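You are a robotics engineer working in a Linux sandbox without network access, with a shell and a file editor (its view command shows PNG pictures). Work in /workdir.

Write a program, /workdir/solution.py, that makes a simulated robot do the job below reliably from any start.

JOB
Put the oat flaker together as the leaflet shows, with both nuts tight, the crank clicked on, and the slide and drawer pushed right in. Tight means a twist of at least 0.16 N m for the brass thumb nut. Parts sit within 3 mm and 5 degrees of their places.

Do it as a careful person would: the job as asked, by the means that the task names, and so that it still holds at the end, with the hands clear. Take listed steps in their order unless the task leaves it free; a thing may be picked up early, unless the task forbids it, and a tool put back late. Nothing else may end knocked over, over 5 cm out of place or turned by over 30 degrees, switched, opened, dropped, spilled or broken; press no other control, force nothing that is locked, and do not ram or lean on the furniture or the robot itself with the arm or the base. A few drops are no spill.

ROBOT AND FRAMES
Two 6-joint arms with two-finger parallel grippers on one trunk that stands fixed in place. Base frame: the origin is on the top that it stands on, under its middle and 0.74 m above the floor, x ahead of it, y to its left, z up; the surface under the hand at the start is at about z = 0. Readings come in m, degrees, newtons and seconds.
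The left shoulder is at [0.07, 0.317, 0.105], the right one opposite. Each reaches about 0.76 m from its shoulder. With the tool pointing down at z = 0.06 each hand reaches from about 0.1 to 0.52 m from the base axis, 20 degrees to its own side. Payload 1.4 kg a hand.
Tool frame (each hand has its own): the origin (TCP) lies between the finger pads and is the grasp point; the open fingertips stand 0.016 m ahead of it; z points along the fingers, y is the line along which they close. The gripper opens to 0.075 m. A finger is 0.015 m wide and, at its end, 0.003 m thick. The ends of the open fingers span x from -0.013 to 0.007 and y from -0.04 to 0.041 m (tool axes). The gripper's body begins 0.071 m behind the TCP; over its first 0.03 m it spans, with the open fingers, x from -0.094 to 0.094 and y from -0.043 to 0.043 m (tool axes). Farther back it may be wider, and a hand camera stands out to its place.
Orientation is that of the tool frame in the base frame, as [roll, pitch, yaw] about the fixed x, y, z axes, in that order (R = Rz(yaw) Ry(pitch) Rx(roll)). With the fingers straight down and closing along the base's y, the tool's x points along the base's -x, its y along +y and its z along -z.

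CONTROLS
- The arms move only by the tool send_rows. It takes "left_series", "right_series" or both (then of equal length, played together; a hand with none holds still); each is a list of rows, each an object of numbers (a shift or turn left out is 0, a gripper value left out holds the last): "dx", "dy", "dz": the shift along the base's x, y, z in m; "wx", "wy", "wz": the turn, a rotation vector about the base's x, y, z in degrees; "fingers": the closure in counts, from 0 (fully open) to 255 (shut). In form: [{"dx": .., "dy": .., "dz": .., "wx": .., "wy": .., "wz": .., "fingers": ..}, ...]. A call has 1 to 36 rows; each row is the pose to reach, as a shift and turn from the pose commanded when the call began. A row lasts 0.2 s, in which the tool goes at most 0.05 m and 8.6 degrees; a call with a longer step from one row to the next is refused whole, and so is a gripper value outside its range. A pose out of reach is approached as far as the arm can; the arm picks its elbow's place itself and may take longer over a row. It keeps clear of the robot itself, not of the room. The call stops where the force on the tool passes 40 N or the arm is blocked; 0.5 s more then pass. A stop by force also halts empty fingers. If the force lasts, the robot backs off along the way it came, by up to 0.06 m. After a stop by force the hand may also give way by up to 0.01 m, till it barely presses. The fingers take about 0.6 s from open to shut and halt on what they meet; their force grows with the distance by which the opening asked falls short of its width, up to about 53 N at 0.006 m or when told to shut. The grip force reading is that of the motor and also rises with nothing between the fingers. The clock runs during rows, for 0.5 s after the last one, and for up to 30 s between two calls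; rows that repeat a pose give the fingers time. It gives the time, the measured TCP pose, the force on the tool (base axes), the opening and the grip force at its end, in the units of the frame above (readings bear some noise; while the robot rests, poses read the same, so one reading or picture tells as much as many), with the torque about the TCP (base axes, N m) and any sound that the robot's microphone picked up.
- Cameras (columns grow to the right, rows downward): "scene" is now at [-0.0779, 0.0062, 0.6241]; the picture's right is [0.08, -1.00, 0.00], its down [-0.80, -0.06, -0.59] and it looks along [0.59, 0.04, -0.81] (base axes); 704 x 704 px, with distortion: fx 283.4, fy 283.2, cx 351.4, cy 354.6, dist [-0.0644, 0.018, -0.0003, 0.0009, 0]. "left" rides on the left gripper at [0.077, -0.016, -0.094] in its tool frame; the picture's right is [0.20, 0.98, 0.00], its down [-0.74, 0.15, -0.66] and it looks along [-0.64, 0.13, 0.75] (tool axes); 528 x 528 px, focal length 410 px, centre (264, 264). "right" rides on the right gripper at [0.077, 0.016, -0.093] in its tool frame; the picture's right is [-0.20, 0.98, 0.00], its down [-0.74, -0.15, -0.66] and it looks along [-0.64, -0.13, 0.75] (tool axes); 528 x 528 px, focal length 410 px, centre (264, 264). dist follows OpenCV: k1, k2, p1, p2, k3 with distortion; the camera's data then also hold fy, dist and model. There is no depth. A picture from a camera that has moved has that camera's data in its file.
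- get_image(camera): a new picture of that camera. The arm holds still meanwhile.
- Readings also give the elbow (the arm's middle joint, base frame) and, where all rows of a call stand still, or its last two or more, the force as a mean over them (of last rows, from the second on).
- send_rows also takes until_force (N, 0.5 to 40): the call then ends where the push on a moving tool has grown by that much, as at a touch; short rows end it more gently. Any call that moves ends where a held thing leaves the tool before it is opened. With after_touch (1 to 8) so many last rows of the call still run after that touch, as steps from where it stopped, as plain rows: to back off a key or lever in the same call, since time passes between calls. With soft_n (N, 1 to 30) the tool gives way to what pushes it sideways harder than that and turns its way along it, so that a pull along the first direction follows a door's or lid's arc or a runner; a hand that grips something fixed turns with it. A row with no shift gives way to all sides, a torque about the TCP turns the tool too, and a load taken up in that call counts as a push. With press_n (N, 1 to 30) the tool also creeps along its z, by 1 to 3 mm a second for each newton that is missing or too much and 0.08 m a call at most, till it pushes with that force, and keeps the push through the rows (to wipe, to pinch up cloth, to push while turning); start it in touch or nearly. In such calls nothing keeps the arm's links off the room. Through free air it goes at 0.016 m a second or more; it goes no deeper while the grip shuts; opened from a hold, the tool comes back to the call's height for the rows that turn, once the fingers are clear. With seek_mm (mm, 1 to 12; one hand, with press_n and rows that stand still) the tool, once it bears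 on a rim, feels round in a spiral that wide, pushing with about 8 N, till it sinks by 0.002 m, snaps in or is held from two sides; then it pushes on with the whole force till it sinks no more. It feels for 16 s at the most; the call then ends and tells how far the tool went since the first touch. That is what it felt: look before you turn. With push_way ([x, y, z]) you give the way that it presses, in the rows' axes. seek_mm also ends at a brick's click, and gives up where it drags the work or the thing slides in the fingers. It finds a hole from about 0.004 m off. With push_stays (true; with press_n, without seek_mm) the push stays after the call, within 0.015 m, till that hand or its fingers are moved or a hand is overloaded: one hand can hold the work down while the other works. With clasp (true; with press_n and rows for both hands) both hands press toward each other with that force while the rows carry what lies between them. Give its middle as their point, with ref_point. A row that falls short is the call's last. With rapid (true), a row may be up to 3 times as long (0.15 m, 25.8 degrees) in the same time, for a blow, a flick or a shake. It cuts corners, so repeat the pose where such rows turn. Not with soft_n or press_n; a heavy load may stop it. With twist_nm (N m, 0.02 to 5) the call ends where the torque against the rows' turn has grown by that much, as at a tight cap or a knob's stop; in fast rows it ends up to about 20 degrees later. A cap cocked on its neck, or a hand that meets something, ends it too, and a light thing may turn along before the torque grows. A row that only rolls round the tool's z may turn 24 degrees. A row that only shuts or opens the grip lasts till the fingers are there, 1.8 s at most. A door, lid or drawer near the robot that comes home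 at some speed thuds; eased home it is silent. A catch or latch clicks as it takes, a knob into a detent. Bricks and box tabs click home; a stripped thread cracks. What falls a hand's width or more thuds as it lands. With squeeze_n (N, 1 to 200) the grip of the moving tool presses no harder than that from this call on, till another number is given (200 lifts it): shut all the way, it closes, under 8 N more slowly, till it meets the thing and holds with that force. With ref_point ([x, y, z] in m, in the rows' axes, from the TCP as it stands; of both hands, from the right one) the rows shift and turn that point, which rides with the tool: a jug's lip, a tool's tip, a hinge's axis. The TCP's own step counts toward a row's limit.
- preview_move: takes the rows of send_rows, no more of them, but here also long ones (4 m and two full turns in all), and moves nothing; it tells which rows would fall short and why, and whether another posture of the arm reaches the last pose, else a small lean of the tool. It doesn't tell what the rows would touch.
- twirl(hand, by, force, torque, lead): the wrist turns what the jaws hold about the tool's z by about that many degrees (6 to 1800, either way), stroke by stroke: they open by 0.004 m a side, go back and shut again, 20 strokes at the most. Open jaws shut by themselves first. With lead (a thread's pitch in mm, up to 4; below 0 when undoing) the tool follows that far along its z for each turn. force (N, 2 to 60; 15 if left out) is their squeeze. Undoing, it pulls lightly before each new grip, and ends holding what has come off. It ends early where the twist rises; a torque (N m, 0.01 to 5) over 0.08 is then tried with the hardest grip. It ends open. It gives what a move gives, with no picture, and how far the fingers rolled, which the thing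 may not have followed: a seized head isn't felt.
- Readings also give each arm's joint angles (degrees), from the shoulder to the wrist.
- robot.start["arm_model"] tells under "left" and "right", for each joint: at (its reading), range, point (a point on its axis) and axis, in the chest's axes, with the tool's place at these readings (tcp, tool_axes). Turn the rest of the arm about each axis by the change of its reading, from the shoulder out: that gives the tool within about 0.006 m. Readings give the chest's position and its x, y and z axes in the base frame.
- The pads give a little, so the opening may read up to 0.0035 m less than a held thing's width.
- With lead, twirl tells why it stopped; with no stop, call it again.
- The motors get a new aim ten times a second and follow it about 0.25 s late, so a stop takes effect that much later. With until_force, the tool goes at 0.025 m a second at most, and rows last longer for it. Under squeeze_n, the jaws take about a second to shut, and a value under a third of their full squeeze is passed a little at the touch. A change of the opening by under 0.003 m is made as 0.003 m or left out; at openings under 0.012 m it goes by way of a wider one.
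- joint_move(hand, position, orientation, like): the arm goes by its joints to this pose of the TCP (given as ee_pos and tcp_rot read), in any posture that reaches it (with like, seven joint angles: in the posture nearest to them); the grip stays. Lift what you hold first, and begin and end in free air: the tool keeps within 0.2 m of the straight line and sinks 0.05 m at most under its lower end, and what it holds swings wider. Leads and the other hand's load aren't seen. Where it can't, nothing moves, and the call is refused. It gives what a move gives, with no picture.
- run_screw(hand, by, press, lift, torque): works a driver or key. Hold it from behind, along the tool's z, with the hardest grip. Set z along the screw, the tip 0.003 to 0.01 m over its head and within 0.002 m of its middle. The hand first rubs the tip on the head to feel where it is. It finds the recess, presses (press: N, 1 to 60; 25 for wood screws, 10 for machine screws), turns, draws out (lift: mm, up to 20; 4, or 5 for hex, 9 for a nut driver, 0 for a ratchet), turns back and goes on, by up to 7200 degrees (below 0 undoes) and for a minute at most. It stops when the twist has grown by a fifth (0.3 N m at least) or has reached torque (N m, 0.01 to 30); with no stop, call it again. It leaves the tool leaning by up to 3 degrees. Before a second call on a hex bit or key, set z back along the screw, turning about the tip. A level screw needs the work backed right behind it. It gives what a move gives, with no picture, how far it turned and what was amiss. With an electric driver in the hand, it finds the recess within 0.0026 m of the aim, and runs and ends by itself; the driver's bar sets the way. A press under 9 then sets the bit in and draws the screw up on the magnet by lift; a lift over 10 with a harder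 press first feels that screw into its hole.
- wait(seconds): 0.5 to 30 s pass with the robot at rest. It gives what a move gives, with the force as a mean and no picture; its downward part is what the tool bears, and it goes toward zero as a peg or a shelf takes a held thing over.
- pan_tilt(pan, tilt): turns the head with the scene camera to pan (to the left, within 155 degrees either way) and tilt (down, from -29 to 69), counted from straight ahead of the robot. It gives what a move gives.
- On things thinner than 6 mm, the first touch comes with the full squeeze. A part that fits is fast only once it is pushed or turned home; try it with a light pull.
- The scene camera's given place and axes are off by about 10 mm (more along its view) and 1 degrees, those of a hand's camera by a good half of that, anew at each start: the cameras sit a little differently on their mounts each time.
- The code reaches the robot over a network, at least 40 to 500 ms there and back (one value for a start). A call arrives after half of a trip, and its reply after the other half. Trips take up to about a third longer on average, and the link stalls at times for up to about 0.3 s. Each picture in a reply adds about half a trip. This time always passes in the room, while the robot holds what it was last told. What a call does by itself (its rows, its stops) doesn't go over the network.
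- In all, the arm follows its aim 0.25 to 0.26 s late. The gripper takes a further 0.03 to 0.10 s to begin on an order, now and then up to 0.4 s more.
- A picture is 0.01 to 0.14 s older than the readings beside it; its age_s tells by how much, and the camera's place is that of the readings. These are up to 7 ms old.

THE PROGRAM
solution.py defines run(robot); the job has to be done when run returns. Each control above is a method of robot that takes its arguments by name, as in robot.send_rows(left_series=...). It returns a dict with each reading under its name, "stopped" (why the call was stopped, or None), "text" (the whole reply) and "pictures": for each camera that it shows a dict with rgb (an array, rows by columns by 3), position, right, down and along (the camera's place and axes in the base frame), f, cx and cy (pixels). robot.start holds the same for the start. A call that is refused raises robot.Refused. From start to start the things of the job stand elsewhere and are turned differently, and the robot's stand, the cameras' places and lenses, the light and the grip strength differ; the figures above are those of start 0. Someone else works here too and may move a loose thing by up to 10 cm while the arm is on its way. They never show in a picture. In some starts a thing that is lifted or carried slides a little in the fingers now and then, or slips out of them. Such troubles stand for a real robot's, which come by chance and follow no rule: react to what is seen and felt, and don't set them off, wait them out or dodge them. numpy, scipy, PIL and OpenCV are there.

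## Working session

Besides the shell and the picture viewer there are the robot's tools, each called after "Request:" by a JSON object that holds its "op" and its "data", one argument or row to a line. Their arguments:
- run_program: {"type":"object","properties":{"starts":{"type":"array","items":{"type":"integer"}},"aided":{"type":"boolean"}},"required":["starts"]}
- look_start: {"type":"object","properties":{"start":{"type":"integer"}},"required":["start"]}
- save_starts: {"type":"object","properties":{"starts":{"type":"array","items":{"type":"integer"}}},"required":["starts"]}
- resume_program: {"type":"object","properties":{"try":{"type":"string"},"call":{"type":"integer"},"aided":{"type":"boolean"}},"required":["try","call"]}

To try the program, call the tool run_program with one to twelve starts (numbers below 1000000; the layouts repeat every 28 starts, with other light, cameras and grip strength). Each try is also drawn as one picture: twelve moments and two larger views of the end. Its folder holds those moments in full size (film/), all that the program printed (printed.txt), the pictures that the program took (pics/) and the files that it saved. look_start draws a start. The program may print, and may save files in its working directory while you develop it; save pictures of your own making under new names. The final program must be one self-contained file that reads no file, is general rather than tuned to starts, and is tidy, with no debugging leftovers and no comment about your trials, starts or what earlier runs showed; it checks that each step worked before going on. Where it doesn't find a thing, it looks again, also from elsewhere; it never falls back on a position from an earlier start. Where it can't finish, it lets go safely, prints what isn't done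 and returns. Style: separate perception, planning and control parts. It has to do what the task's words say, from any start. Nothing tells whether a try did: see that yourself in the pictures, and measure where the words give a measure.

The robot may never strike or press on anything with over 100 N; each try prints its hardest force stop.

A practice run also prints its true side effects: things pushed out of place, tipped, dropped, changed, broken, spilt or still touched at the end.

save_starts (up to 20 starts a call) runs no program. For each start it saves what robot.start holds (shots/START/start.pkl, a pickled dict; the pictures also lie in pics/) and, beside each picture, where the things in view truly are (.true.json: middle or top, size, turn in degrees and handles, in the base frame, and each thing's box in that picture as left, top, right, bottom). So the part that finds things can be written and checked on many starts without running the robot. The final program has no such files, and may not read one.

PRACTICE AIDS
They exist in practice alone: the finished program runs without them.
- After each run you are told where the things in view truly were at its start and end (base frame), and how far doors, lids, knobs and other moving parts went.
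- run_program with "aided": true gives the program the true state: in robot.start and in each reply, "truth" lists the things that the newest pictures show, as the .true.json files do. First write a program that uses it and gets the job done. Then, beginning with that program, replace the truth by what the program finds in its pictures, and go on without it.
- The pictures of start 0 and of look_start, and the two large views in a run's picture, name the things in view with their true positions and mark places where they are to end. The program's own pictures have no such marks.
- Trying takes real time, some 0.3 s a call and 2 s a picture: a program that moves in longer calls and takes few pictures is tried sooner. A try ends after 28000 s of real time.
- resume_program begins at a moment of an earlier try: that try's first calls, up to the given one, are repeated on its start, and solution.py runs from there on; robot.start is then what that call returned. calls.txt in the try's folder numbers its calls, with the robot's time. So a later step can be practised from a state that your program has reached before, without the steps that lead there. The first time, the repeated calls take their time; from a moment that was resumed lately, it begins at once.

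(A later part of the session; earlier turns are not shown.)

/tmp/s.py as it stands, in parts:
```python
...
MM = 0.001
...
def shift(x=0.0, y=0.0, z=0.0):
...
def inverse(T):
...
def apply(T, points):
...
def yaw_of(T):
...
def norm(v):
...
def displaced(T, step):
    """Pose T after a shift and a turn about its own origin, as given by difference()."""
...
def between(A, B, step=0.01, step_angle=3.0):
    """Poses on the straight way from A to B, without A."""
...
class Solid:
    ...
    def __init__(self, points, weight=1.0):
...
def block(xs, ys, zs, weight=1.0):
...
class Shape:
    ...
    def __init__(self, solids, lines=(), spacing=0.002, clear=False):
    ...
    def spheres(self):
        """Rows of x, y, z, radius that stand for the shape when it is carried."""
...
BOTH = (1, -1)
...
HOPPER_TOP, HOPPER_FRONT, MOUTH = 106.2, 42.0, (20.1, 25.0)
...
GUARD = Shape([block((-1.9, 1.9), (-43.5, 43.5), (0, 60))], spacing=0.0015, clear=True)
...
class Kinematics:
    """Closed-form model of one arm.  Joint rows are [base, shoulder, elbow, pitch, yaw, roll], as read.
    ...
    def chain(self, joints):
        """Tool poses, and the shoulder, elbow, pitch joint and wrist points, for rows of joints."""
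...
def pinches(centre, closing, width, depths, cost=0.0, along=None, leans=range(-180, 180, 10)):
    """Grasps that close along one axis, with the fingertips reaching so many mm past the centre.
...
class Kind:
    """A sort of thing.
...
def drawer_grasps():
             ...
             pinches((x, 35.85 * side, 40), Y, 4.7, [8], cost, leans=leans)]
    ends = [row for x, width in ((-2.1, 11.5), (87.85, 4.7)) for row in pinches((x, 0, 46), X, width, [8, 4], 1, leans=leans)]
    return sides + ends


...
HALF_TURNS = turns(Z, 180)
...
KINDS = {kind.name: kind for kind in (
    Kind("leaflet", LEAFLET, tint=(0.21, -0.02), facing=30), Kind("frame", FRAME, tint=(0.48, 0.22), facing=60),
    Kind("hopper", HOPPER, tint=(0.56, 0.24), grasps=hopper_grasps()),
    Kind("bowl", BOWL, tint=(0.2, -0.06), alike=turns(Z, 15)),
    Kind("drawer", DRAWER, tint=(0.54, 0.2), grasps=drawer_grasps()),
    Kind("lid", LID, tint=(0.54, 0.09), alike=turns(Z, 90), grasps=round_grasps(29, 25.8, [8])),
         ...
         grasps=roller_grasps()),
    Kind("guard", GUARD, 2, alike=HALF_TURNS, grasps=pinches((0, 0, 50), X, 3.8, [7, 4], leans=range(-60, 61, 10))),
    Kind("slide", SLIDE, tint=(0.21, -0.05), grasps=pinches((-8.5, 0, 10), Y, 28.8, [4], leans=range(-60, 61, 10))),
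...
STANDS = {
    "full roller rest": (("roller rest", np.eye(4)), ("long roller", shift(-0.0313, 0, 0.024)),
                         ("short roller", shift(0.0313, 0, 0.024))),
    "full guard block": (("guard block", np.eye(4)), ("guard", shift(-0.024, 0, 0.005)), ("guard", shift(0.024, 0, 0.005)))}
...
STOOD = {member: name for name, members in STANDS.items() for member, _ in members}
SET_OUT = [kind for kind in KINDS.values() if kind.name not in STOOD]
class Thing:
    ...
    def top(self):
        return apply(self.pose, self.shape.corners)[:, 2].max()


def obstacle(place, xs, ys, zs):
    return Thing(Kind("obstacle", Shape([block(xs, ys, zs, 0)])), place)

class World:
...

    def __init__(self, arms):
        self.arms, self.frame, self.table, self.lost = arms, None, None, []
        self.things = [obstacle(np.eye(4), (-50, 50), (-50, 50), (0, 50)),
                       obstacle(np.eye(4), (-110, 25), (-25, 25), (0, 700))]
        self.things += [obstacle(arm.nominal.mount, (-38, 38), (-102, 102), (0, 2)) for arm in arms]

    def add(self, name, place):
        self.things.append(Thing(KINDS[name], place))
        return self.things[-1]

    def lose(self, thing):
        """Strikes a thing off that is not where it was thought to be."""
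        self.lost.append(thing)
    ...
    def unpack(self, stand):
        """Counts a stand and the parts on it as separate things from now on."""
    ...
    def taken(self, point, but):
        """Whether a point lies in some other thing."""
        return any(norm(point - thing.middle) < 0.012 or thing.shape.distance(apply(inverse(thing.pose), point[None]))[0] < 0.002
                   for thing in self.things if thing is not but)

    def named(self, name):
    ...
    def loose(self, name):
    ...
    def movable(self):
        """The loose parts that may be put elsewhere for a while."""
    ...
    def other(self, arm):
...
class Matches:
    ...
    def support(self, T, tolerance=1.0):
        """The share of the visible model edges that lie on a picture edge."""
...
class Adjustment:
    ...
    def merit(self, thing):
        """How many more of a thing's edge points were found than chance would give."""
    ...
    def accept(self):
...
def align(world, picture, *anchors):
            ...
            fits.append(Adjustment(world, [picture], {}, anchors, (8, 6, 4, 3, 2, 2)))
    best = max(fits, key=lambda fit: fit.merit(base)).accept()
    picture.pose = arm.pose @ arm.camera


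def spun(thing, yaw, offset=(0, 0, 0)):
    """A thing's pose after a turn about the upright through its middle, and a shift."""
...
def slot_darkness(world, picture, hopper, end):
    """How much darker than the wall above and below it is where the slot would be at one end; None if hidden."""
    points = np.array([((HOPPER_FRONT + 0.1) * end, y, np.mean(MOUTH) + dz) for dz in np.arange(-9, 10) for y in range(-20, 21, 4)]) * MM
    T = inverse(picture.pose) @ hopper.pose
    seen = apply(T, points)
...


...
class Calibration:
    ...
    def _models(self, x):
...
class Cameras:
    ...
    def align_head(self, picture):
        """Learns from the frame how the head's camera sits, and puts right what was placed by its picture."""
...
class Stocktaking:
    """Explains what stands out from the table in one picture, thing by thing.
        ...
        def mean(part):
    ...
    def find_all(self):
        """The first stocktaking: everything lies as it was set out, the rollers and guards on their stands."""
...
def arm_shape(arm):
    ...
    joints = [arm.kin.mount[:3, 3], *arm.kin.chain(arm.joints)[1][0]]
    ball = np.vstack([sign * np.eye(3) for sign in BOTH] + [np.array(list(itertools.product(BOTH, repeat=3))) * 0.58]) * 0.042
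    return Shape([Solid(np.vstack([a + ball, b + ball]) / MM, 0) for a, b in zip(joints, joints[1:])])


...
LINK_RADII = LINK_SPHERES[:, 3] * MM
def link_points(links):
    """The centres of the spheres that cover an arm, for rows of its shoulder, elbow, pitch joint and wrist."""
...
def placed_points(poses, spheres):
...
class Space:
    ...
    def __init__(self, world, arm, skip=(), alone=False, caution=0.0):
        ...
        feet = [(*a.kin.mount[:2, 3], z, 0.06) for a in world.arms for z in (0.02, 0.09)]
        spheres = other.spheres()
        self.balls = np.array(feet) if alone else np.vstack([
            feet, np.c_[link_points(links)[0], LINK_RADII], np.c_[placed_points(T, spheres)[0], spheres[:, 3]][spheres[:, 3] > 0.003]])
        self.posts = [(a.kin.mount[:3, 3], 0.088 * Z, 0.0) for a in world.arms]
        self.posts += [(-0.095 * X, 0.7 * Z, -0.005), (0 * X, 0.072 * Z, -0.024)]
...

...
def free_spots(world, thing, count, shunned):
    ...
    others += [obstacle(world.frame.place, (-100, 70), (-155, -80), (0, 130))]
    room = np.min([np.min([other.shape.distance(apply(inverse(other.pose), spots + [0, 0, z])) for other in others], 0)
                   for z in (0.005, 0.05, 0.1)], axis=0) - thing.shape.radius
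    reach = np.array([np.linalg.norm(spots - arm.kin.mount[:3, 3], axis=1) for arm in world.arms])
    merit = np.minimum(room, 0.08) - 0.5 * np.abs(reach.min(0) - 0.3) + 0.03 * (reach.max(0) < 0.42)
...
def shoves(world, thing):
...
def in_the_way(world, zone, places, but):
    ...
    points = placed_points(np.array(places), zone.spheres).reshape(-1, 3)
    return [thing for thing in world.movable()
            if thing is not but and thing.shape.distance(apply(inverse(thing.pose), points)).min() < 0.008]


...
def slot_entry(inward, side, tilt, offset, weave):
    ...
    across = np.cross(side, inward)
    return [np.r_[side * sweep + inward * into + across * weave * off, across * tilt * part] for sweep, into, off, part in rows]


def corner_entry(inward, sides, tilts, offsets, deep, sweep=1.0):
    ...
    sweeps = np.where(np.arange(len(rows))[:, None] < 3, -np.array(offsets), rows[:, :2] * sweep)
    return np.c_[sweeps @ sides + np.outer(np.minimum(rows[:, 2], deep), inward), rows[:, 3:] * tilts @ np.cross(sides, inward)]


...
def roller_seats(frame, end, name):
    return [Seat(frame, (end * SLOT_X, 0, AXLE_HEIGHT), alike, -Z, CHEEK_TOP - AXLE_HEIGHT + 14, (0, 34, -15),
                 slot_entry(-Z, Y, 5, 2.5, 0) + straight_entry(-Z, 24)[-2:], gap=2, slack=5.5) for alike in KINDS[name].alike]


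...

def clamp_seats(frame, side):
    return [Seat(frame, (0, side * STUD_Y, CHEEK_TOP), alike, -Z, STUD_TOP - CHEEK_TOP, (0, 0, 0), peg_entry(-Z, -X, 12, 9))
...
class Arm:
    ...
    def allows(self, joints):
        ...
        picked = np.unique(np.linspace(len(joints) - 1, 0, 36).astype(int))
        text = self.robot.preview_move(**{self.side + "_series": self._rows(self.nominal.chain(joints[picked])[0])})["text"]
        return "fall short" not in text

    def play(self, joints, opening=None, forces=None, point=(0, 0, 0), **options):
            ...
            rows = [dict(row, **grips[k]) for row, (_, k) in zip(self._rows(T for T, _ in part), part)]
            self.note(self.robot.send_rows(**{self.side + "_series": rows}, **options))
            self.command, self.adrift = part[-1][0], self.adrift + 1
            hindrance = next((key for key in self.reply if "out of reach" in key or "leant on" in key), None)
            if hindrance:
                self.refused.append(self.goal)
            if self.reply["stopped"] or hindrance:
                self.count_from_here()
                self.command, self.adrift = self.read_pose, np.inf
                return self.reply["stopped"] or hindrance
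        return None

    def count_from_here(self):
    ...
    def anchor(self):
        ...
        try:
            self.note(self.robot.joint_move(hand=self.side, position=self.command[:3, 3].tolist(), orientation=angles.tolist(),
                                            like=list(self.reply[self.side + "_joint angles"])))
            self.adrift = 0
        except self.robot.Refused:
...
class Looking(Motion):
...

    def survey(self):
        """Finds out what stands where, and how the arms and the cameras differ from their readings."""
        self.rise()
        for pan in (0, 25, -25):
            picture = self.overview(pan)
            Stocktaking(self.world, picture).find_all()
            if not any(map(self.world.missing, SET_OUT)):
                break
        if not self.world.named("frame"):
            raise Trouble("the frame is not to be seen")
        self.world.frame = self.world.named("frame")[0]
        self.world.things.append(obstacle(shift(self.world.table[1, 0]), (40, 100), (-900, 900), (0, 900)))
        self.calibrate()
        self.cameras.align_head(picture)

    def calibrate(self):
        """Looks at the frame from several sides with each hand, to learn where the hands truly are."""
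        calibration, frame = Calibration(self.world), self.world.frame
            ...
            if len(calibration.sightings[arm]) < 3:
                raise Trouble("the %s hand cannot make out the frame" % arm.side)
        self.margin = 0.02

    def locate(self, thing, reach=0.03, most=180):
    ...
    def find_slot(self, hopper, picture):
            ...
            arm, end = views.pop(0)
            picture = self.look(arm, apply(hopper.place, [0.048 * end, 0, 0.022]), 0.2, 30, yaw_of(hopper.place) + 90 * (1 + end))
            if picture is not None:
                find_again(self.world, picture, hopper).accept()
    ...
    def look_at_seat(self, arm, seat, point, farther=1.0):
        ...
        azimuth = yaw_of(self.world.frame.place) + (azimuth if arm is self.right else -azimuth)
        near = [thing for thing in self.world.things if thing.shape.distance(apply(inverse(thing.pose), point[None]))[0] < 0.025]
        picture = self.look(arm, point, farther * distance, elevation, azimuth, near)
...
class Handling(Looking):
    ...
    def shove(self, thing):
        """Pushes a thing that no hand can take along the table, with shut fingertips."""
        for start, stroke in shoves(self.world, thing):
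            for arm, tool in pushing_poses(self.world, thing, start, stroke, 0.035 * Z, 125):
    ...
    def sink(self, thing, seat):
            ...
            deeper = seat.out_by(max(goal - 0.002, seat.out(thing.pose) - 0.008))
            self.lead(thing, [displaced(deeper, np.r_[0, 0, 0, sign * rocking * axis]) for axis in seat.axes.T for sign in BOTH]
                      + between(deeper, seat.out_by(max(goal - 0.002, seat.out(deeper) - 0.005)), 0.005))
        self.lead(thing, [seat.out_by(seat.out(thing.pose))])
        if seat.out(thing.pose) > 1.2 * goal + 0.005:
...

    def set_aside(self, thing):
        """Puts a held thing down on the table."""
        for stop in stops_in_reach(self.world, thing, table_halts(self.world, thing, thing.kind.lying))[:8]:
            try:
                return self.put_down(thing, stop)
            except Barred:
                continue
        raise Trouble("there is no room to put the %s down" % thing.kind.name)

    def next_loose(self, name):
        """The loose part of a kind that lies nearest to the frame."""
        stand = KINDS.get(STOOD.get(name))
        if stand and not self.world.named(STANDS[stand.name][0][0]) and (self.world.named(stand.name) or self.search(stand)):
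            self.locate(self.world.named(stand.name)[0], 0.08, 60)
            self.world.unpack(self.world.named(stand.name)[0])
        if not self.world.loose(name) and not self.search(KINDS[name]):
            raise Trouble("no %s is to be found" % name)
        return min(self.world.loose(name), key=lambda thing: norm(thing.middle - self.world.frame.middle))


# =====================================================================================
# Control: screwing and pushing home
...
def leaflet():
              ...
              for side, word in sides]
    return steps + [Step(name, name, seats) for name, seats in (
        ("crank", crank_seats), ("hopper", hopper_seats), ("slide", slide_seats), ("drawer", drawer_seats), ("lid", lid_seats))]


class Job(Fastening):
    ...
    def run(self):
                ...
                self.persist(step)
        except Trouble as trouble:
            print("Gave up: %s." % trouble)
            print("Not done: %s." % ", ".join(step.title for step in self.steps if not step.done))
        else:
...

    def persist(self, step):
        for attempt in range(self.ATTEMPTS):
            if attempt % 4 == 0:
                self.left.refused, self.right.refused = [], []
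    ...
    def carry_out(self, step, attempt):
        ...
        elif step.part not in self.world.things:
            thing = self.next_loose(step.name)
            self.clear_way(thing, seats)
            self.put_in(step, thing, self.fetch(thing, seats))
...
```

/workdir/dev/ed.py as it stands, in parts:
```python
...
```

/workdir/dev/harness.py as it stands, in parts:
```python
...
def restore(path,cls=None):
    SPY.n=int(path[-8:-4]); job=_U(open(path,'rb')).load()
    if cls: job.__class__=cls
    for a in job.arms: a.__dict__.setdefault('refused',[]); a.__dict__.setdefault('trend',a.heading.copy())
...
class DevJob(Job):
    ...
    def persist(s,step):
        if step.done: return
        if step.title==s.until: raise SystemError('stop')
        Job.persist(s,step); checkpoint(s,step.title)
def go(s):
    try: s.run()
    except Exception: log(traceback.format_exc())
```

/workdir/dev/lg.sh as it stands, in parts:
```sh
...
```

```bash
cd /workdir; cp -r src snap/s11; cat > /tmp/e.py <<'EOF'
exec(open('/workdir/dev/ed.py').read())
# tidy long lines
sub('e_', '''    ends = [row for x, width in ((-2.1, 11.5), (87.85, 4.7)) for row in pinches((x, 0, 46), X, width, [8, 4], 1, leans=leans)]
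''','''    ends = [row for x, width in ((-2.1, 11.5), (87.85, 4.7)) for row in
            pinches((x, 0, 46), X, width, [8, 4], 1, leans=leans)]
''')
sub('e_', '''        return any(norm(point - thing.middle) < 0.012 or thing.shape.distance(apply(inverse(thing.pose), point[None]))[0] < 0.002
                   for thing in self.things if thing is not but)
''','''        return any(norm(point - thing.middle) < 0.012 or thing.distance(point[None])[0] < 0.002
                   for thing in self.things if thing is not but)
''')
sub('e_','''        return apply(self.pose, self.shape.corners)[:, 2].max()
''','''        return apply(self.pose, self.shape.corners)[:, 2].max()

    def distance(self, points):
        return self.shape.distance(apply(inverse(self.pose), points))
''')
sub('j_','''if thing.shape.distance(apply(inverse(thing.pose), point[None]))[0] < 0.025]''','''if thing.distance(point[None])[0] < 0.025]''')
sub('h_p','''    return [thing for thing in world.movable()
            if thing is not but and thing.shape.distance(apply(inverse(thing.pose), points)).min() < 0.008]
''','''    return [thing for thing in world.movable() if thing is not but and thing.distance(points).min() < 0.008]
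''')
sub('h_p','''    room = np.min([np.min([other.shape.distance(apply(inverse(other.pose), spots + [0, 0, z])) for other in others], 0)
                   for z in (0.005, 0.05, 0.1)], axis=0) - thing.shape.radius
''','''    room = np.min([other.distance(spots + z * Z) for other in others for z in (0.005, 0.05, 0.1)], 0) - thing.shape.radius
''')
sub('h_p','''        spheres = other.spheres()
        self.balls = np.array(feet) if alone else np.vstack([
            feet, np.c_[link_points(links)[0], LINK_RADII], np.c_[placed_points(T, spheres)[0], spheres[:, 3]][spheres[:, 3] > 0.003]])
''','''        spheres = other.spheres()[other.spheres()[:, 3] > 0.003]
        self.balls = np.array(feet) if alone else np.vstack([
            feet, np.c_[link_points(links)[0], LINK_RADII], np.c_[placed_points(T, spheres)[0], spheres[:, 3]]])
''')
sub('g_p','''    points = np.array([((HOPPER_FRONT + 0.1) * end, y, np.mean(MOUTH) + dz) for dz in np.arange(-9, 10) for y in range(-20, 21, 4)]) * MM
''','''    points = MM * np.array([((HOPPER_FRONT + 0.1) * end, y, np.mean(MOUTH) + dz)
                            for dz in np.arange(-9, 10) for y in range(-20, 21, 4)])
''')
sub('g_p','''    best = max(fits, key=lambda fit: fit.merit(base)).accept()
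    picture.pose = arm.pose @ arm.camera
    if best.support[base] < 0.6 or len(anchors) > 1: show(best, "align")  #D
''','''    best = max(fits, key=lambda fit: fit.merit(base))
    best.accept()
    picture.pose = arm.pose @ arm.camera
    if best.support[base] < 0.6 or len(anchors) > 1: show(best, "align")  #D
''')
sub('g_s','''    ball = np.vstack([sign * np.eye(3) for sign in BOTH] + [np.array(list(itertools.product(BOTH, repeat=3))) * 0.58]) * 0.042
''','''    ball = 0.042 * np.vstack([np.eye(3), -np.eye(3), 0.58 * np.array(list(itertools.product(BOTH, repeat=3)))])
''')
sub('h_s','''    return [np.r_[side * sweep + inward * into + across * weave * off, across * tilt * part] for sweep, into, off, part in rows]
''','''    return [np.r_[side * sweep + inward * into + across * weave * off, across * tilt * part]
            for sweep, into, off, part in rows]
''')
sub('h_s','''    return np.c_[sweeps @ sides + np.outer(np.minimum(rows[:, 2], deep), inward), rows[:, 3:] * tilts @ np.cross(sides, inward)]
''','''    shifts = sweeps @ sides + np.outer(np.minimum(rows[:, 2], deep), inward)
    return np.c_[shifts, rows[:, 3:] * tilts @ np.cross(sides, inward)]
''')
sub('h_s','''straight_entry(-Z, 24)[-2:], gap=2, slack=5.5) for alike in KINDS[name].alike]''','''straight_entry(-Z, 24)[-2:], gap=2, slack=5.5)
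            for alike in KINDS[name].alike]''')
sub('i_','''            self.note(self.robot.joint_move(hand=self.side, position=self.command[:3, 3].tolist(), orientation=angles.tolist(),
                                            like=list(self.reply[self.side + "_joint angles"])))
''','''            self.note(self.robot.joint_move(hand=self.side, position=self.command[:3, 3].tolist(),
                                            orientation=angles.tolist(), like=list(self.reply[self.side + "_joint angles"])))
''')
sub('j_','''            picture = self.look(arm, apply(hopper.place, [0.048 * end, 0, 0.022]), 0.2, 30, yaw_of(hopper.place) + 90 * (1 + end))
''','''            slot = apply(hopper.place, [0.048 * end, 0, 0.022])
            picture = self.look(arm, slot, 0.2, 30, yaw_of(hopper.place) + 90 * (1 + end))
''')
sub('k_','''            self.lead(thing, [displaced(deeper, np.r_[0, 0, 0, sign * rocking * axis]) for axis in seat.axes.T for sign in BOTH]
                      + between(deeper, seat.out_by(max(goal - 0.002, seat.out(deeper) - 0.005)), 0.005))
''','''            rocked = [displaced(deeper, np.r_[0, 0, 0, sign * rocking * axis]) for axis in seat.axes.T for sign in BOTH]
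            self.lead(thing, rocked + between(deeper, seat.out_by(max(goal - 0.002, seat.out(deeper) - 0.005)), 0.005))
''')
sub('m_','''    return steps + [Step(name, name, seats) for name, seats in (
        ("crank", crank_seats), ("hopper", hopper_seats), ("slide", slide_seats), ("drawer", drawer_seats), ("lid", lid_seats))]
''','''    last = {"crank": crank_seats, "hopper": hopper_seats, "slide": slide_seats, "drawer": drawer_seats, "lid": lid_seats}
    return steps + [Step(name, name, seats) for name, seats in last.items()]
''')
# refused calls count as stops
sub('i_','''            self.note(self.robot.send_rows(**{self.side + "_series": rows}, **options))
            self.command, self.adrift = part[-1][0], self.adrift + 1
            hindrance = next((key for key in self.reply if "out of reach" in key or "leant on" in key), None)
            if hindrance:
                self.refused.append(self.goal)
            if self.reply["stopped"] or hindrance:
                self.count_from_here()
                self.command, self.adrift = self.read_pose, np.inf
                return self.reply["stopped"] or hindrance
        return None
''','''            stopped = self._send(rows, options)
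            self.command, self.adrift = part[-1][0], self.adrift + 1
            if stopped:
                self.count_from_here()
                self.command, self.adrift = self.read_pose, np.inf
                return stopped
        return None

    def _send(self, rows, options):
        try:
            self.note(self.robot.send_rows(**{self.side + "_series": rows}, **options))
        except self.robot.Refused as refusal:
            return "refused (%s)" % refusal
        hindrance = next((key for key in self.reply if "out of reach" in key or "leant on" in key), None)
        if hindrance:
            self.refused.append(self.goal)
        return self.reply["stopped"] or hindrance
''')
sub('i_','''        text = self.robot.preview_move(**{self.side + "_series": self._rows(self.nominal.chain(joints[picked])[0])})["text"]
''','''        rows = self._rows(self.nominal.chain(joints[picked])[0])
        try:
            text = self.robot.preview_move(**{self.side + "_series": rows})["text"]
        except self.robot.Refused:
            return False
''')
EOF
python3 /tmp/e.py; python3 dev/build.py /tmp/s.py; grep -n "class Calibration" -A62 src/g_perception.py; grep -n "class Cameras" -A22 src/g_perception.py; grep -n "def accept" -A18 src/g_perception.py
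```

```text
undefined set()
unused defs set()
unused globals set()
set-only attrs set()
unused local resting {'_place'}
lines 2872 long []
228:class Calibration:
229-    """Finds the frame's place and the errors of both arms from sightings of the frame."""
230-
231-    NOISE = np.array([0.0005] * 3 + [0.12] * 3)
232-    FRAME_SPREADS = np.array([0.03, 0.03, 3.0])
233-
234-    def __init__(self, world):
235-        self.world, self.first_guess = world, world.frame.place
236-        self.sightings = {arm: [] for arm in world.arms}
237-        self.x = np.zeros(3 + 2 * len(Kinematics.ERROR_SPREADS))
238-
239-    def add(self, arm, frame_in_camera):
240-        self.sightings[arm].append((arm.joints, inverse(arm.camera @ frame_in_camera)))
241-        self.x = least_squares(self._misfit, self.x, loss="soft_l1", f_scale=2.0, max_nfev=8).x
242-        self.world.frame.place, models = self._models(self.x)
243-        for each, model in zip(self.world.arms, models):
244-            each.kin = model
245-
246-    def _models(self, x):
247-        dx, dy, yaw = x[:3] * self.FRAME_SPREADS
248-        errors = Kinematics.USUAL_ERRORS + x[3:].reshape(2, -1) * Kinematics.ERROR_SPREADS
249-        return (shift(dx, dy) @ self.first_guess @ turn(Z, yaw),
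250-                [Kinematics(arm.nominal.description, e) for arm, e in zip(self.world.arms, errors)])
251-
252-    def _misfit(self, x):
253-        frame, models = self._models(x)
254-        rows = [x]
255-        for arm, model in zip(self.world.arms, models):
256-            if self.sightings[arm]:
257-                joints, tools = map(np.array, zip(*self.sightings[arm]))
258-                expected, seen = model.chain(joints)[0], frame @ tools
259-                turned = Rotation.from_matrix(seen[:, :3, :3] @ expected[:, :3, :3].transpose(0, 2, 1))
260-                miss = np.c_[seen[:, :3, 3] - expected[:, :3, 3], turned.as_rotvec(degrees=True)]
261-                rows.append((miss / self.NOISE).ravel())
262-        return np.concatenate(rows)
263-
264-
265-class Cameras:
266-    """Takes the pictures, and tells each one where it was taken from and which hands are in the way."""
267-
268-    def __init__(self, robot, world):
269-        self.robot, self.world = robot, world
270-        self.head_error = np.eye(4)
271-
272-    def of_head(self, pan=0):
273-        self.robot.pan_tilt(pan=pan, tilt=54)
274-        picture = Picture(self.robot.get_image(camera="scene")["pictures"]["scene"])
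275-        picture.pose = picture.pose @ self.head_error
276-        return self._with_hands(picture)
277-
278-    def align_head(self, picture):
279-        """Learns from the frame how the head's camera sits, and puts right what was placed by its picture."""
280-        frame, spreads = self.world.frame, np.array([0.002, 0.002, 0.004, 0.25, 0.25, 0.25])
281-        believed = inverse(picture.pose) @ frame.place
282-        support, seen = find_anyhow(picture, FRAME, believed, 2 * spreads, 25, 10)
283-        if support < 0.5:
284-            return
285-        fit = Fit(lambda x: [(picture, FRAME, displaced(np.eye(4), x) @ believed, ())], spreads,
286-                  difference(np.eye(4), seen @ inverse(believed)))
287-        self.head_error = inverse(displaced(np.eye(4), fit.x))
288-        back, picture.pose = inverse(picture.pose), picture.pose @ self.head_error
289-        for thing in self.world.things:
290-            if thing.kind.name in KINDS and thing is not frame:
265:class Cameras:
266-    """Takes the pictures, and tells each one where it was taken from and which hands are in the way."""
267-
268-    def __init__(self, robot, world):
269-        self.robot, self.world = robot, world
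270-        self.head_error = np.eye(4)
271-
272-    def of_head(self, pan=0):
273-        self.robot.pan_tilt(pan=pan, tilt=54)
274-        picture = Picture(self.robot.get_image(camera="scene")["pictures"]["scene"])
275-        picture.pose = picture.pose @ self.head_error
276-        return self._with_hands(picture)
277-
278-    def align_head(self, picture):
279-        """Learns from the frame how the head's camera sits, and puts right what was placed by its picture."""
280-        frame, spreads = self.world.frame, np.array([0.002, 0.002, 0.004, 0.25, 0.25, 0.25])
281-        believed = inverse(picture.pose) @ frame.place
282-        support, seen = find_anyhow(picture, FRAME, believed, 2 * spreads, 25, 10)
283-        if support < 0.5:
284-            return
285-        fit = Fit(lambda x: [(picture, FRAME, displaced(np.eye(4), x) @ believed, ())], spreads,
286-                  difference(np.eye(4), seen @ inverse(believed)))
287-        self.head_error = inverse(displaced(np.eye(4), fit.x))
77:    def accept(self):
78-        for arm, step in self.corrections.items():
79-            arm.correction = step.copy()
80-        for thing in self.free:
81-            if thing.holder:
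82-                thing.grip = self.grips[thing]
83-            else:
84-                thing.place = self.poses[thing]
85-        return self
86-
87-
88-def align(world, picture, *anchors):
89-    """Fixes where a hand is from its picture of things whose places are known, the largest of them first."""
90-    arm, base = picture.arm, anchors[0]
91-    fits = [Adjustment(world, [picture], {}, anchors, (20, 8, 4, 3, 2, 2))]
92-    if fits[0].support[base] < 0.55:
93-        steps = np.random.default_rng(0).normal(0, [0.002] * 3 + [1] * 3, (40, 6))
94-        guesses = [inverse(displaced(arm.pose, step) @ arm.camera) @ base.pose for step in steps]
95-        for _, T in slide_search(picture, base.shape, guesses, 24, 6, hiding_shapes(world, picture, base), 3):
```

```bash
cd /workdir; cat > /tmp/e.py <<'EOF'
exec(open('/workdir/dev/ed.py').read())
span('e_','''    def __init__(self, arms):
        self.arms, self.frame''','''    def add(self, name''','''    def __init__(self, arms):
        self.arms = arms
        self.forget()

    def forget(self):
        """Strikes off everything but the robot's own trunk, mast and plates."""
        self.frame, self.table, self.lost = None, None, []
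        self.things = [obstacle(np.eye(4), (-50, 50), (-50, 50), (0, 50)),
                       obstacle(np.eye(4), (-110, 25), (-25, 25), (0, 700))]
        self.things += [obstacle(arm.nominal.mount, (-38, 38), (-102, 102), (0, 2)) for arm in self.arms]

''')
span('j_','''    def survey(self):''','''    def calibrate(self):''','''    def survey(self):
        """Finds out what stands where, and how the arms and the cameras differ from their readings."""
        self.rise()
        for pan in (0, 12, -12):
            picture = self.overview(pan)
            self.world.forget()
            Stocktaking(self.world, picture).find_all()
            for side in BOTH:
                if any(map(self.world.missing, SET_OUT)):
                    Stocktaking(self.world, self.overview(pan + 25 * side)).find_all()
            self.world.things.append(obstacle(shift(self.world.table[1, 0]), (40, 100), (-900, 900), (0, 900)))
            self.world.frame = next(iter(self.world.named("frame")), None)
            if self.world.frame and self.calibrate():
                return self.cameras.align_head(picture)
        raise Trouble("the frame cannot be made out")

''')
sub('j_','''to learn where the hands truly are."""''','''to learn where the hands truly are; tells if it could."""''')
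sub('j_','''                raise Trouble("the %s hand cannot make out the frame" % arm.side)
        self.margin = 0.02
''','''                return False
        self.margin = 0.02
        return True
''')
sub('g_p','''        self.x = np.zeros(3 + 2 * len(Kinematics.ERROR_SPREADS))

    def add(self, arm, frame_in_camera):
        self.sightings[arm].append((arm.joints, inverse(arm.camera @ frame_in_camera)))
        self.x = least_squares(self._misfit, self.x, loss="soft_l1", f_scale=2.0, max_nfev=8).x
        self.world.frame.place, models = self._models(self.x)
        for each, model in zip(self.world.arms, models):
            each.kin = model
''','''        self._adopt(np.zeros(3 + 2 * len(Kinematics.ERROR_SPREADS)))

    def add(self, arm, frame_in_camera):
        self.sightings[arm].append((arm.joints, inverse(arm.camera @ frame_in_camera)))
        self._adopt(least_squares(self._misfit, self.x, loss="soft_l1", f_scale=2.0, max_nfev=8).x)

    def _adopt(self, x):
        self.x, (self.world.frame.place, models) = x, self._models(x)
        for arm, model in zip(self.world.arms, models):
            arm.kin = model
''')
# guards go back into their block
sub('e_','''    Kind("guard", GUARD, 2, alike=HALF_TURNS, grasps=pinches((0, 0, 50), X, 3.8, [7, 4], leans=range(-60, 61, 10))),''',
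'''    Kind("guard", GUARD, 2, alike=HALF_TURNS, halting=0,
         grasps=pinches((0, 0, 50), X, 3.8, [7, 4], leans=range(-60, 61, 10))),''')
sub('h_s','''def clamp_seats(frame, side):''','''def block_seats(block):
    """The places of the guards in the block that they come in."""
    return [Seat(block, T[:3, 3] / MM, alike, -Z, 12.7, (-1.9 * side, 0, 0), slot_entry(-Z, -side * X, 20, 1.9, 0), gap=2)
            for _, T in STANDS["full guard block"][1:] for alike in HALF_TURNS for side in BOTH]


def clamp_seats(frame, side):''')
span('k_','''    def set_aside(self, thing):''','''    def next_loose''','''    def set_aside(self, thing):
        """Puts a held thing down on the table; a guard, which would not stand there, goes back into its block."""
        if thing.kind.name == "guard":
            stops = [seat for block in self.world.named("guard block") for seat in block_seats(block)
                     if not self.world.taken(apply(seat.home, thing.shape.middle), thing)]
        else:
            stops = table_halts(self.world, thing, thing.kind.lying)
        for stop in stops_in_reach(self.world, thing, stops)[:8]:
            try:
                return self.put_down(thing, stop) if stop.mouth is None else self.put_back(thing, stop)
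            except Barred:
                continue
        raise Trouble("there is no room to put the %s down" % thing.kind.name)

    def put_back(self, thing, seat):
        self.enter(thing, seat)
        self.sink(thing, seat)
        self.let_go(thing, seat)
        thing.place, self.watcher = seat.home, None

''')
span('k_','''    def next_loose(self, name):''',None,'''    def loose_parts(self, name):
        """The loose parts of a kind, the nearest to the frame first."""
        stand = KINDS.get(STOOD.get(name))
        if stand and not self.world.named(STANDS[stand.name][0][0]) and (self.world.named(stand.name) or self.search(stand)):
            self.locate(self.world.named(stand.name)[0], 0.08, 60)
            self.world.unpack(self.world.named(stand.name)[0])
        if not self.world.loose(name) and not self.search(KINDS[name]):
            raise Trouble("no %s is to be found" % name)
        return sorted(self.world.loose(name), key=lambda thing: norm(thing.middle - self.world.frame.middle))
''')
sub('m_','''            thing = self.next_loose(step.name)
''','''            parts = self.loose_parts(step.name)
            thing = parts[attempt // 3 % len(parts)]
''')
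sub('k_','''        for start, stroke in shoves(self.world, thing):''','''        for start, stroke in [] if thing.kind.name in STOOD else shoves(self.world, thing):''')
sub('m_','''        except Trouble as trouble:
            print("Gave up''','''        except Exception as trouble:
            print("Gave up''')
sub('m_','''    def persist(self, step):
        for attempt''','''    def persist(self, step):
        """Whatever goes wrong in a step, tries it again from what is then seen and felt."""
        for attempt''')
sub('m_','''            except Trouble as trouble:
                log("TROUBLE", step.title, trouble)  #D
''','''            except Exception:
                log("TROUBLE", step.title, sys.exc_info()[1] if isinstance(sys.exc_info()[1], Trouble) else "BUG " + traceback.format_exc())  #D
''')
sub('m_','''            except Trouble as trouble:
                print("Could not''','''            except Exception as trouble:
                print("Could not''')
EOF
python3 /tmp/e.py; sed -i "s/raise SystemError('stop')/raise KeyboardInterrupt('stop')/; s/    except Exception: log(traceback.format_exc())/    except (Exception,KeyboardInterrupt): log(traceback.format_exc())/" dev/harness.py; python3 dev/build.py /tmp/s.py; head -30 src/a_geometry.py; grep -h CHECKPOINT runs/049_start50/log.txt | head -12
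```

```text
undefined set()
unused defs set()
unused globals set()
set-only attrs set()
unused local resting {'_place'}
lines 2901 long []
import collections
import functools
import itertools

import cv2
import numpy as np
from scipy import ndimage
from scipy.optimize import least_squares
from scipy.sparse.csgraph import dijkstra
from scipy.spatial import ConvexHull, cKDTree
from scipy.spatial.transform import Rotation

# =====================================================================================
# Geometry.  Poses are 4x4 matrices, lengths are metres and angles are degrees.
# =====================================================================================

MM = 0.001
X, Y, Z = np.eye(3)


def pose(position=(0, 0, 0), rotation=None):
    T = np.eye(4)
    T[:3, 3] = position
    if rotation is not None:
        T[:3, :3] = rotation
    return T


def shift(x=0.0, y=0.0, z=0.0):
    return pose((x, y, z))
[57 86s r87 c15] CHECKPOINT calibrated
[81 124s r123 c18] CHECKPOINT back left bush
[105 158s r157 c20] CHECKPOINT back right bush
[129 187s r187 c22] CHECKPOINT front left bush
[157 226s r235 c23] CHECKPOINT front right bush
[188 268s r286 c27] CHECKPOINT short roller
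[216 308s r330 c29] CHECKPOINT long roller
[241 341s r365 c32] CHECKPOINT back guard
[277 393s r424 c36] CHECKPOINT front guard
[307 436s r471 c38] CHECKPOINT left clamp
[329 463s r501 c39] CHECKPOINT right clamp
[430 692s r719 c43] CHECKPOINT left nut
```

```bash
cd /workdir; cat > /tmp/e.py <<'EOF'
exec(open('/workdir/dev/ed.py').read())
sub('a_','''import collections
''','''"""Puts the oat flaker together as its leaflet shows.

Models     give the shapes of the parts, the hands and the arms, and keep track of where everything is.
Perception fits those shapes to the pictures: on the table, in the hand and in the flaker.
Planning   chooses views, grasps, halts for regrasping, paths, and the way of each part into its seat.
Control    moves the arms, checks each step by sight or feel, and takes it up again where it has failed.
"""

import collections
''')
EOF
python3 /tmp/e.py; grep -n "^# [A-Z]" src/*.py | cut -c1-140
sed -i "s/    if cls: job.__class__=cls/    if cls: job.__class__=cls\n    job.__dict__.setdefault('random',np.random.default_rng(0))/" dev/harness.py
cat > dev/exp1.py <<'EOF'
exec(open('/workdir/dev/harness.py').read())
def run(robot):
    robot=spy(robot); s=restore('/workdir/runs/049_start50/ck0216.pkl')
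    try:
        step=s.steps[6]; seats=step.seats(s.world)
        g=s.loose_parts('guard')[0]; seat=s.fetch(g,seats); s.carry(g,seat)
        s.set_aside(g); log('set aside')
    except Exception: log(traceback.format_exc())
    s.until='left clamp'; go(s)
EOF
cat solution.py
```

```text
src/a_geometry.py:22:# Geometry.  Poses are 4x4 matrices, lengths are metres and angles are degrees.
src/b_shapes.py:2:# Shapes: unions of convex solids, with the points on their edges that a camera can see
src/c_parts.py:2:# The things, in millimetres.  Each is drawn as it sits in the flaker: x to the back, y to the left.
src/d_kinematics.py:2:# Kinematics
src/e_world.py:2:# The world: the kinds of part, the ways to hold them, and where everything is believed to be
src/f_vision.py:2:# Perception: fitting shapes to the edges in pictures
src/g_perception.py:2:# Perception: where the things and the hands are
src/g_survey.py:2:# Perception: taking stock of the table
src/h_planning.py:2:# Planning: room around the arms, paths, places to look from, grasps
src/h_seats.py:2:# Planning: the places of the parts in the flaker, and the ways into them
src/i_control.py:2:# Control: one arm, with its friction and its errors made up for
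src/j_skills.py:2:# Control: travelling and looking
src/k_handling.py:2:# Control: picking up, putting down and putting in
src/l_fastening.py:2:# Control: screwing and pushing home
src/m_job.py:2:# The job
exec(open('/workdir/dev/exp1.py').read())
```

Request:
{"op": "resume_program", "data": {
  "try": "049_start50",
  "call": 216
}}

```text
start 50: the program ran to its end; ended at 645 s after 221 calls; force stops 0; side effects: none; picture: runs/050_start50/film.png
truly, at the start (base frame, m): bronze bush middle [0.203, -0.058, 0.011], turned -176.0 degrees; bronze bush middle [0.23, -0.005, 0.011], turned 175.0 degrees; bronze bush middle [0.247, 0.176, 0.011], turned -107.0 degrees; bronze bush middle [0.52, 0.221, 0.011], turned -124.0 degrees; long roller middle [0.381, 0.204, 0.024], turned 166.0 degrees; short roller middle [0.443, 0.194, 0.024], turned -14.0 degrees; clear guard middle [0.266, 0.352, 0.035], turned -102.0 degrees; bearing clamp middle [0.381, 0.401, 0.012], turned -144.0 degrees; clear guard middle [0.313, 0.343, 0.035], turned -102.0 degrees; oat hopper middle [0.542, -0.027, 0.056], turned -169.0 degrees; feed slide middle [0.394, -0.327, 0.009], turned 54.0 degrees; hopper lid middle [0.594, -0.292, 0.02], turned -117.0 degrees; flake drawer middle [0.189, -0.414, 0.029], turned -139.0 degrees; brass thumb nut middle [0.226, -0.117, 0.008], turned -152.0 degrees; brass thumb nut middle [0.243, -0.163, 0.008], turned 83.0 degrees; flaker crank middle [0.386, -0.181, 0.01], turned -6.0 degrees
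truly, at the end (base frame, m): bronze bush middle [0.365, -0.051, 0.119], turned 90.0 degrees; bronze bush middle [0.365, 0.051, 0.119], turned -90.0 degrees; bronze bush middle [0.335, 0.051, 0.119], turned -90.0 degrees; bronze bush middle [0.335, -0.051, 0.119], turned -90.0 degrees; long roller middle [0.335, -0.006, 0.119], turned 0.0 degrees; short roller middle [0.365, 0.0, 0.118], turned 0.0 degrees; clear guard middle [0.312, 0.0, 0.108], turned 90.0 degrees; bearing clamp middle [0.381, 0.401, 0.012], turned -144.0 degrees; clear guard middle [0.388, 0.0, 0.108], turned 90.0 degrees; bearing clamp middle [0.437, 0.569, 0.012], turned -83.0 degrees; oat hopper middle [0.542, -0.027, 0.056], turned -169.0 degrees; feed slide middle [0.394, -0.327, 0.009], turned 54.0 degrees; hopper lid middle [0.594, -0.292, 0.02], turned -117.0 degrees; flake drawer middle [0.189, -0.414, 0.029], turned -139.0 degrees; brass thumb nut middle [0.226, -0.117, 0.008], turned -152.0 degrees; brass thumb nut middle [0.243, -0.163, 0.008], turned 83.0 degrees
```

```bash
cd /workdir; N=60 dev/lg.sh 050_start50 'entered|sunk|set aside|TROUBLE|Error|error|CHECK|stopped|hover' 150
```

```text
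== 050_start50
[237 338s] hover [ 1.71 -0.15 2.33 -0. -0.23 0.26] [ 1.71 -0.15 2.33]
[238 341s] entered 0 short -0.7 [-1.39 -0.49 -0.71 -0.03 0.24 0.06] [-2.5 1.4 -0.9]
[239 342s] sunk 1.5 short 1.4 [-3.02 -0.15 1.36 0.02 0.15 -0.29] [-2.7 2. 2.6]
[240 344s] sunk 3 short 1.4 [-2.45 0.83 1.39 0.21 0.46 -0.29] [-3.6 0.6 2.4]
[241 346s] sunk 3 short 1.3 [-1.42 1.31 1.34 0.55 0.19 -0.52] [-1.6 0.3 1.3]
[242 348s] sunk 4 short 1.6 [ 0.07 1.49 1.59 0.24 -0.17 -0.47] [-1.5 0. 1. ]
[243 351s] sunk 4 short 1.9 [ 1.64 1.93 1.93 0.49 -0.41 -0.12] [-2.8 0.6 0.4]
[244 354s] sunk 4 short 1.8 [ 2.91 2.23 1.81 0.44 -0.57 -0.81] [-0.9 0.9 -0.2]
[248 359s] set aside
[264 377s] hover [ 0.06 1.72 -3.61 0.14 0.2 -0.09] [ 0.06 1.72 -3.61]
[265 380s] entered 0 short 16.0 [-0.61 -1.73 15.07 -1.26 -1.34 0.02] [-2.3 -0.3 3.8]
[268 384s] hover [ 0.82 1.13 -1.16 0.19 0.52 -0.03] [ 0.72 2.48 -3.57]
[269 387s] entered 1 short 15.1 [-2.34 -2.4 14.31 -1.11 -0.9 0.05] [-3.5 1.7 1.6]
[277 396s] hover [-0.75 2.53 1.06 0.43 0.08 0.36] [-0.25 3.83 -1.81]
[278 400s] entered 2 short 16.2 [-3.57 -2.45 15.47 -0.99 -0.8 -0.07] [-4. 1.5 0.7]
[282 403s] hover [ 0.05 1.55 -1.36 0.12 0.72 0.23] [ 0.3 2.8 -3.93]
[283 407s] entered 3 short 15.6 [-2.89 -2.06 14.9 -0.94 -1.09 0.11] [-4.3 2.1 0.6]
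[287 410s] hover [-0.69 0.57 -0.79 0.36 0.33 0.11] [-0.17 2.54 -3.66]
[288 414s] entered 4 short 16.3 [-3.71 -2.63 15.57 -1.03 -0.72 -0.01] [-3. 0.8 2.3]
[292 418s] hover [ 0.01 -0.68 2.08 0.07 0.3 -0.04] [-0.65 2.06 -0.94]
[293 422s] entered 5 short 16.0 [-4.29 -2.79 15.26 -0.99 -0.59 -0.11] [-4.5 1.1 2.3]
[297 425s] hover [-0.46 -1.13 2.72 -0.14 0.31 -0.12] [0.14 2.47 0.03]
[298 430s] entered 6 short 15.8 [-4.42 -3.01 15.32 -0.66 -0.57 -0.24] [-3.5 2.1 1.5]
[302 433s] hover [ 0.94 -0.89 1.86 -0.06 0.23 -0.03] [ 0.86 2.45 -0.47]
[303 437s] entered 7 short 15.4 [-4.29 -2.51 14.91 -0.64 -0.5 -0.15] [-3.6 0.9 2.2]
[305 440s] TROUBLE back guard the guard does not go in
[313 448s] hover [-1.15 2.88 -4.4 0.35 0.63 -0.15] [-1.15 2.88 -4. ]
[314 452s] entered 0 short 13.5 [-2.44 -0.05 14.34 -1.04 -0.72 0.08] [-3.1 1.6 1.7]
[317 455s] hover [-0.61 -0.17 0.51 -0.04 0.52 0.12] [-1.34 1.6 -2.15]
[318 459s] entered 1 short 14.2 [-2.47 -0.05 14.61 -0.5 -0.66 0.1 ] [-3.9 1.9 0. ]
[326 480s] hover [ 0.28 1.81 1.76 -0.02 0.21 0.26] [-0.78 3.76 -0.7 ]
[327 484s] entered 2 short 14.8 [-1.52 0.7 14.9 -0.17 -0.6 0.39] [-3.2 1.5 0.9]
[331 487s] hover [ 0.79 0.04 0.14 -0.07 0.11 -0.09] [-0.09 2.1 -1.82]
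[332 491s] entered 3 short 14.4 [-1.13 0.73 14.65 -0.24 -0.81 0.38] [-2.9 1.2 1.1]
[336 494s] hover [-0.17 -0.79 1.2 -0.02 0.16 0.08] [-0.16 2.4 -0.72]
[337 498s] entered 4 short 14.3 [-1.59 0.54 14.57 -0.29 -1.03 0.44] [-5.1 3. -0.1]
[341 502s] hover [ 0.86 -1.91 1.72 0.01 0.03 0.19] [-0.37 1.41 0.01]
[342 506s] entered 5 short 3.5 [ 0.6 -2.45 3.36 0.17 -0.56 -0.06] [-2.6 1.2 -2. ]
[343 508s] sunk 1.5 short -0.3 [ 0.69 -1.82 0.15 -0.58 -0.04 -0.21] [-0.7 -0.7 1.9]
[348 511s] error guard [-0.43 -0.97 3.77 -0.72 -0.71 -0.78]
[348 511s] CHECKPOINT back guard
[366 538s] hover [-0.09 1.32 -3.37 0.25 0.15 -0.03] [-0.09 1.32 -3.37]
[367 542s] entered 0 short 10.8 [ 0.6 -2.51 11.83 -1.31 -1.35 0.01] [-1.3 -0.8 1.6]
[370 545s] hover [-0.55 0.52 -1.52 0.02 0.27 0.05] [-0.81 1.67 -3.77]
[371 548s] entered 1 short 14.0 [-2.3 0.22 14.87 -1.1 -0.92 0.11] [-3.2 2. 2.4]
[379 558s] hover [0.77 2.2 0.99 0.02 0.28 0.33] [ 0.41 3.03 -1.87]
[380 562s] entered 2 short 14.7 [-3.27 1.5 15.27 -0.72 -0.63 0.16] [-3.3 2.8 1.7]
[384 566s] hover [ 0.39 1.17 0.23 0.18 0.3 -0.1 ] [ 0.08 2.31 -2.35]
[385 570s] entered 3 short 14.9 [-2.14 1.95 15.21 -0.35 -0.86 0.18] [-2.6 2.6 2.8]
[389 573s] hover [-0.69 -0.63 0.86 -0.15 0.54 -0.09] [-0.07 1.64 -1.67]
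[390 577s] entered 4 short 14.8 [-2.22 2.19 15.03 -0.26 -0.96 0.14] [-2.4 2.5 2.4]
[394 580s] hover [-1.56 0.29 1.87 -0.01 0.22 -0.05] [-0.77 1.77 -0.5 ]
[395 584s] entered 5 short 14.9 [-4.36 1.59 15.25 -0.42 -1.15 0.03] [-3.2 1.4 2.8]
[399 588s] hover [ 0.02 1.01 -1.18 0.18 0.37 0.15] [-0.47 2.37 -3.26]
[400 592s] entered 6 short 14.7 [-1.32 1.4 15.24 -0.68 -0.9 0.19] [-2.1 0.2 2. ]
[404 595s] hover [ 1.84 -1.88 1.74 -0.12 0.2 -0.21] [ 0.22 1.66 -0.5 ]
[405 599s] entered 7 short 15.0 [-0.01 0.27 15.49 -0.65 -0.96 0.15] [-3.2 2.9 3.6]
[407 602s] TROUBLE front guard the guard does not go in
[415 612s] hover [-0.97 1.18 -3.24 0.29 0.32 0.08] [-0.97 1.18 -3.24]
[416 616s] entered 0 short 15.6 [-0.59 -0.05 14.67 -1.32 -1.57 0.02] [-1.8 1. 3.2]
```

```bash
cd /workdir; N=40 dev/lg.sh 049_start50 'moves|entered|sunk|TROUBLE|error|CHECK|stopped|hover|closed|fit' 170 216 277;  N=14 dev/lg.sh 050_start50 'moves|closed|fit' 170 216 272; python3 dev/tries.py 049
```

```text
== 049_start50
[216 308s] fit inspect long roller 0.80/50 frame 0.79/237
[216 308s] error long roller [ 0.83 -0.93 1.09 0.36 0.13 -0.33]
[216 308s] CHECKPOINT long roller
[220 312s] fit locate full guard block full guard block 0.82/228
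[223 314s] fit locate guard guard 0.97/187
[223 314s] moves guard [311.11 338.68 35. ] [('left', 12, [-0.01, -0.5 , -0.87], [381.49, -4.62])]
[226 320s] fit before grasp guard 0.78/129
[228 323s] closed 3.0 3.8 [-1.62 -0.06 -0.78 0.02 -0.33 0.27] [-1.5 0.1 1.3]
[230 324s] fit sight guard 0.82/133
[233 330s] fit sight guard 0.81/133 frame 0.86/263
[235 332s] fit sight guard 0.83/133 frame 0.82/310
[235 332s] hover [-1.29 -0.64 -5.56 -0.04 0.42 -0.11]
[236 336s] entered 0 short 2.1 [ 0.61 -1.17 1.88 -0.31 -0.6 -0.23] [-3.2 0.4 -1.9]
[237 338s] sunk 1.5 short 0.2 [ 0.61 -1.66 -0.11 -0.37 -0.32 -0.17] [ 2.7 -2.2 4.6]
[241 341s] fit inspect guard 0.88/74 frame 0.73/316
[241 341s] error guard [ 0.19 -1.48 -0.42 -0.8 0.05 -0.33]
[241 341s] CHECKPOINT back guard
[245 345s] fit locate guard guard 0.80/187
[245 345s] moves guard [261.35 350.74 34.99] [('left', 18, [-0. , -0.34, -0.94], [305.2 , -3.37])]
[248 350s] fit before grasp guard 0.61/146
[250 353s] closed 3.0 3.8 [-1.9 0.48 -0.52 -0.09 -0.29 -0.28] [-0.1 -0.7 0.7]
[252 355s] fit sight guard 0.88/134
[255 360s] fit sight guard 0.82/134 frame 0.86/306
[257 362s] fit sight guard 0.83/134 frame 0.85/384
[257 362s] hover [-0.18 2.12 -2.47 0.49 0.17 0.01]
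[258 366s] entered 0 short 14.1 [-2.71 0.09 14.84 -0.97 -1.13 0.25] [-3.5 2.7 3. ]
[261 369s] fit sight guard 0.84/134 frame 0.84/389
[261 369s] hover [-0.96 1.55 -3.93 0.36 0.63 -0.05]
[262 373s] entered 1 short 13.8 [-1.71 1.65 14.8 -1.26 -1.06 0.22] [-3. 1.3 3.1]
[270 383s] fit sight guard 0.81/286 frame 0.81/641
[270 383s] hover [-0.78 2.78 -2.62 0.48 0.47 -0.11]
[271 387s] entered 2 short 2.2 [ 0.37 -0. 2.28 -0.08 -0.25 -0.17] [ 0.4 -0.8 0.6]
[272 390s] sunk 1.5 short 0.3 [ 0.97 -1.09 0.51 -0.26 -0.3 -0.12] [ 1.4 -1.9 4.1]
[277 393s] fit inspect guard 0.87/197 frame 0.81/618
[277 393s] error guard [ 0.32 0.14 -0.17 0.09 0.02 -0.03]
[277 393s] CHECKPOINT front guard
== 050_start50
[220 313s] fit locate full guard block full guard block 0.82/228
[223 314s] fit locate guard guard 0.96/186
[223 314s] moves guard [310.89 339.59 35. ] [('left', 12, [-0.01, -0.5 , -0.87], [381.49, -4.62])]
[226 320s] fit before grasp guard 0.79/129
[228 323s] closed 3.0 3.8 [-1.28 -0.47 -1.96 0.16 0.02 -0.05] [ 1. -0.6 0.8]
[230 324s] fit sight guard 0.86/132
[235 336s] fit sight guard 0.85/132 guard block 0.76/154
[237 338s] fit sight guard 0.85/132 guard block 0.73/162
[252 362s] fit locate guard guard 0.78/169
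[252 362s] moves guard [308.52 348.9 34.99] [('left', 12, [-0.01, -0.5 , -0.87], [381.49, -4.62])]
[255 364s] fit before grasp guard 0.76/132
[257 368s] closed 3.0 3.8 [-0.21 -0.55 -0.73 -0.02 -0.13 0.39] [ 0.4 0.5 -0.7]
[259 369s] fit sight guard 0.86/134
[262 375s] fit sight guard 0.85/134 frame 0.86/247
049 hover mean [-0.35  0.54 -1.99] sd [1.25 1.34 2.13]
   bush 1 1 1 1 1 1 1 1 1 1 1 1 1 1 1 2 1 1 1 1 1 1 1 3 1 2 3 1 2 1 1 1
   short roller 1 1 1 1 1 1 1 1
   long roller 1 1 1 2 1 2 1 1
   guard 1 2 7 1 1 3 15 1 1 1 1 1 2 13 1 2
   clamp 1 1 1 1 1 1 1 1 1 1 1 1 1 1 1 1
   nut 1 8 5 1 1 1 2 1 2 2 1 1 1 1 1 2
   crank 1 2 1 1 1 1 1 4
   hopper 1 1 1 2 1 2 2 1
   slide 1 1 1 1 1 2 1 1
   drawer 1 1 1 1 1 1 1 1
   lid 1 2 1 1 1 1 1 1
```

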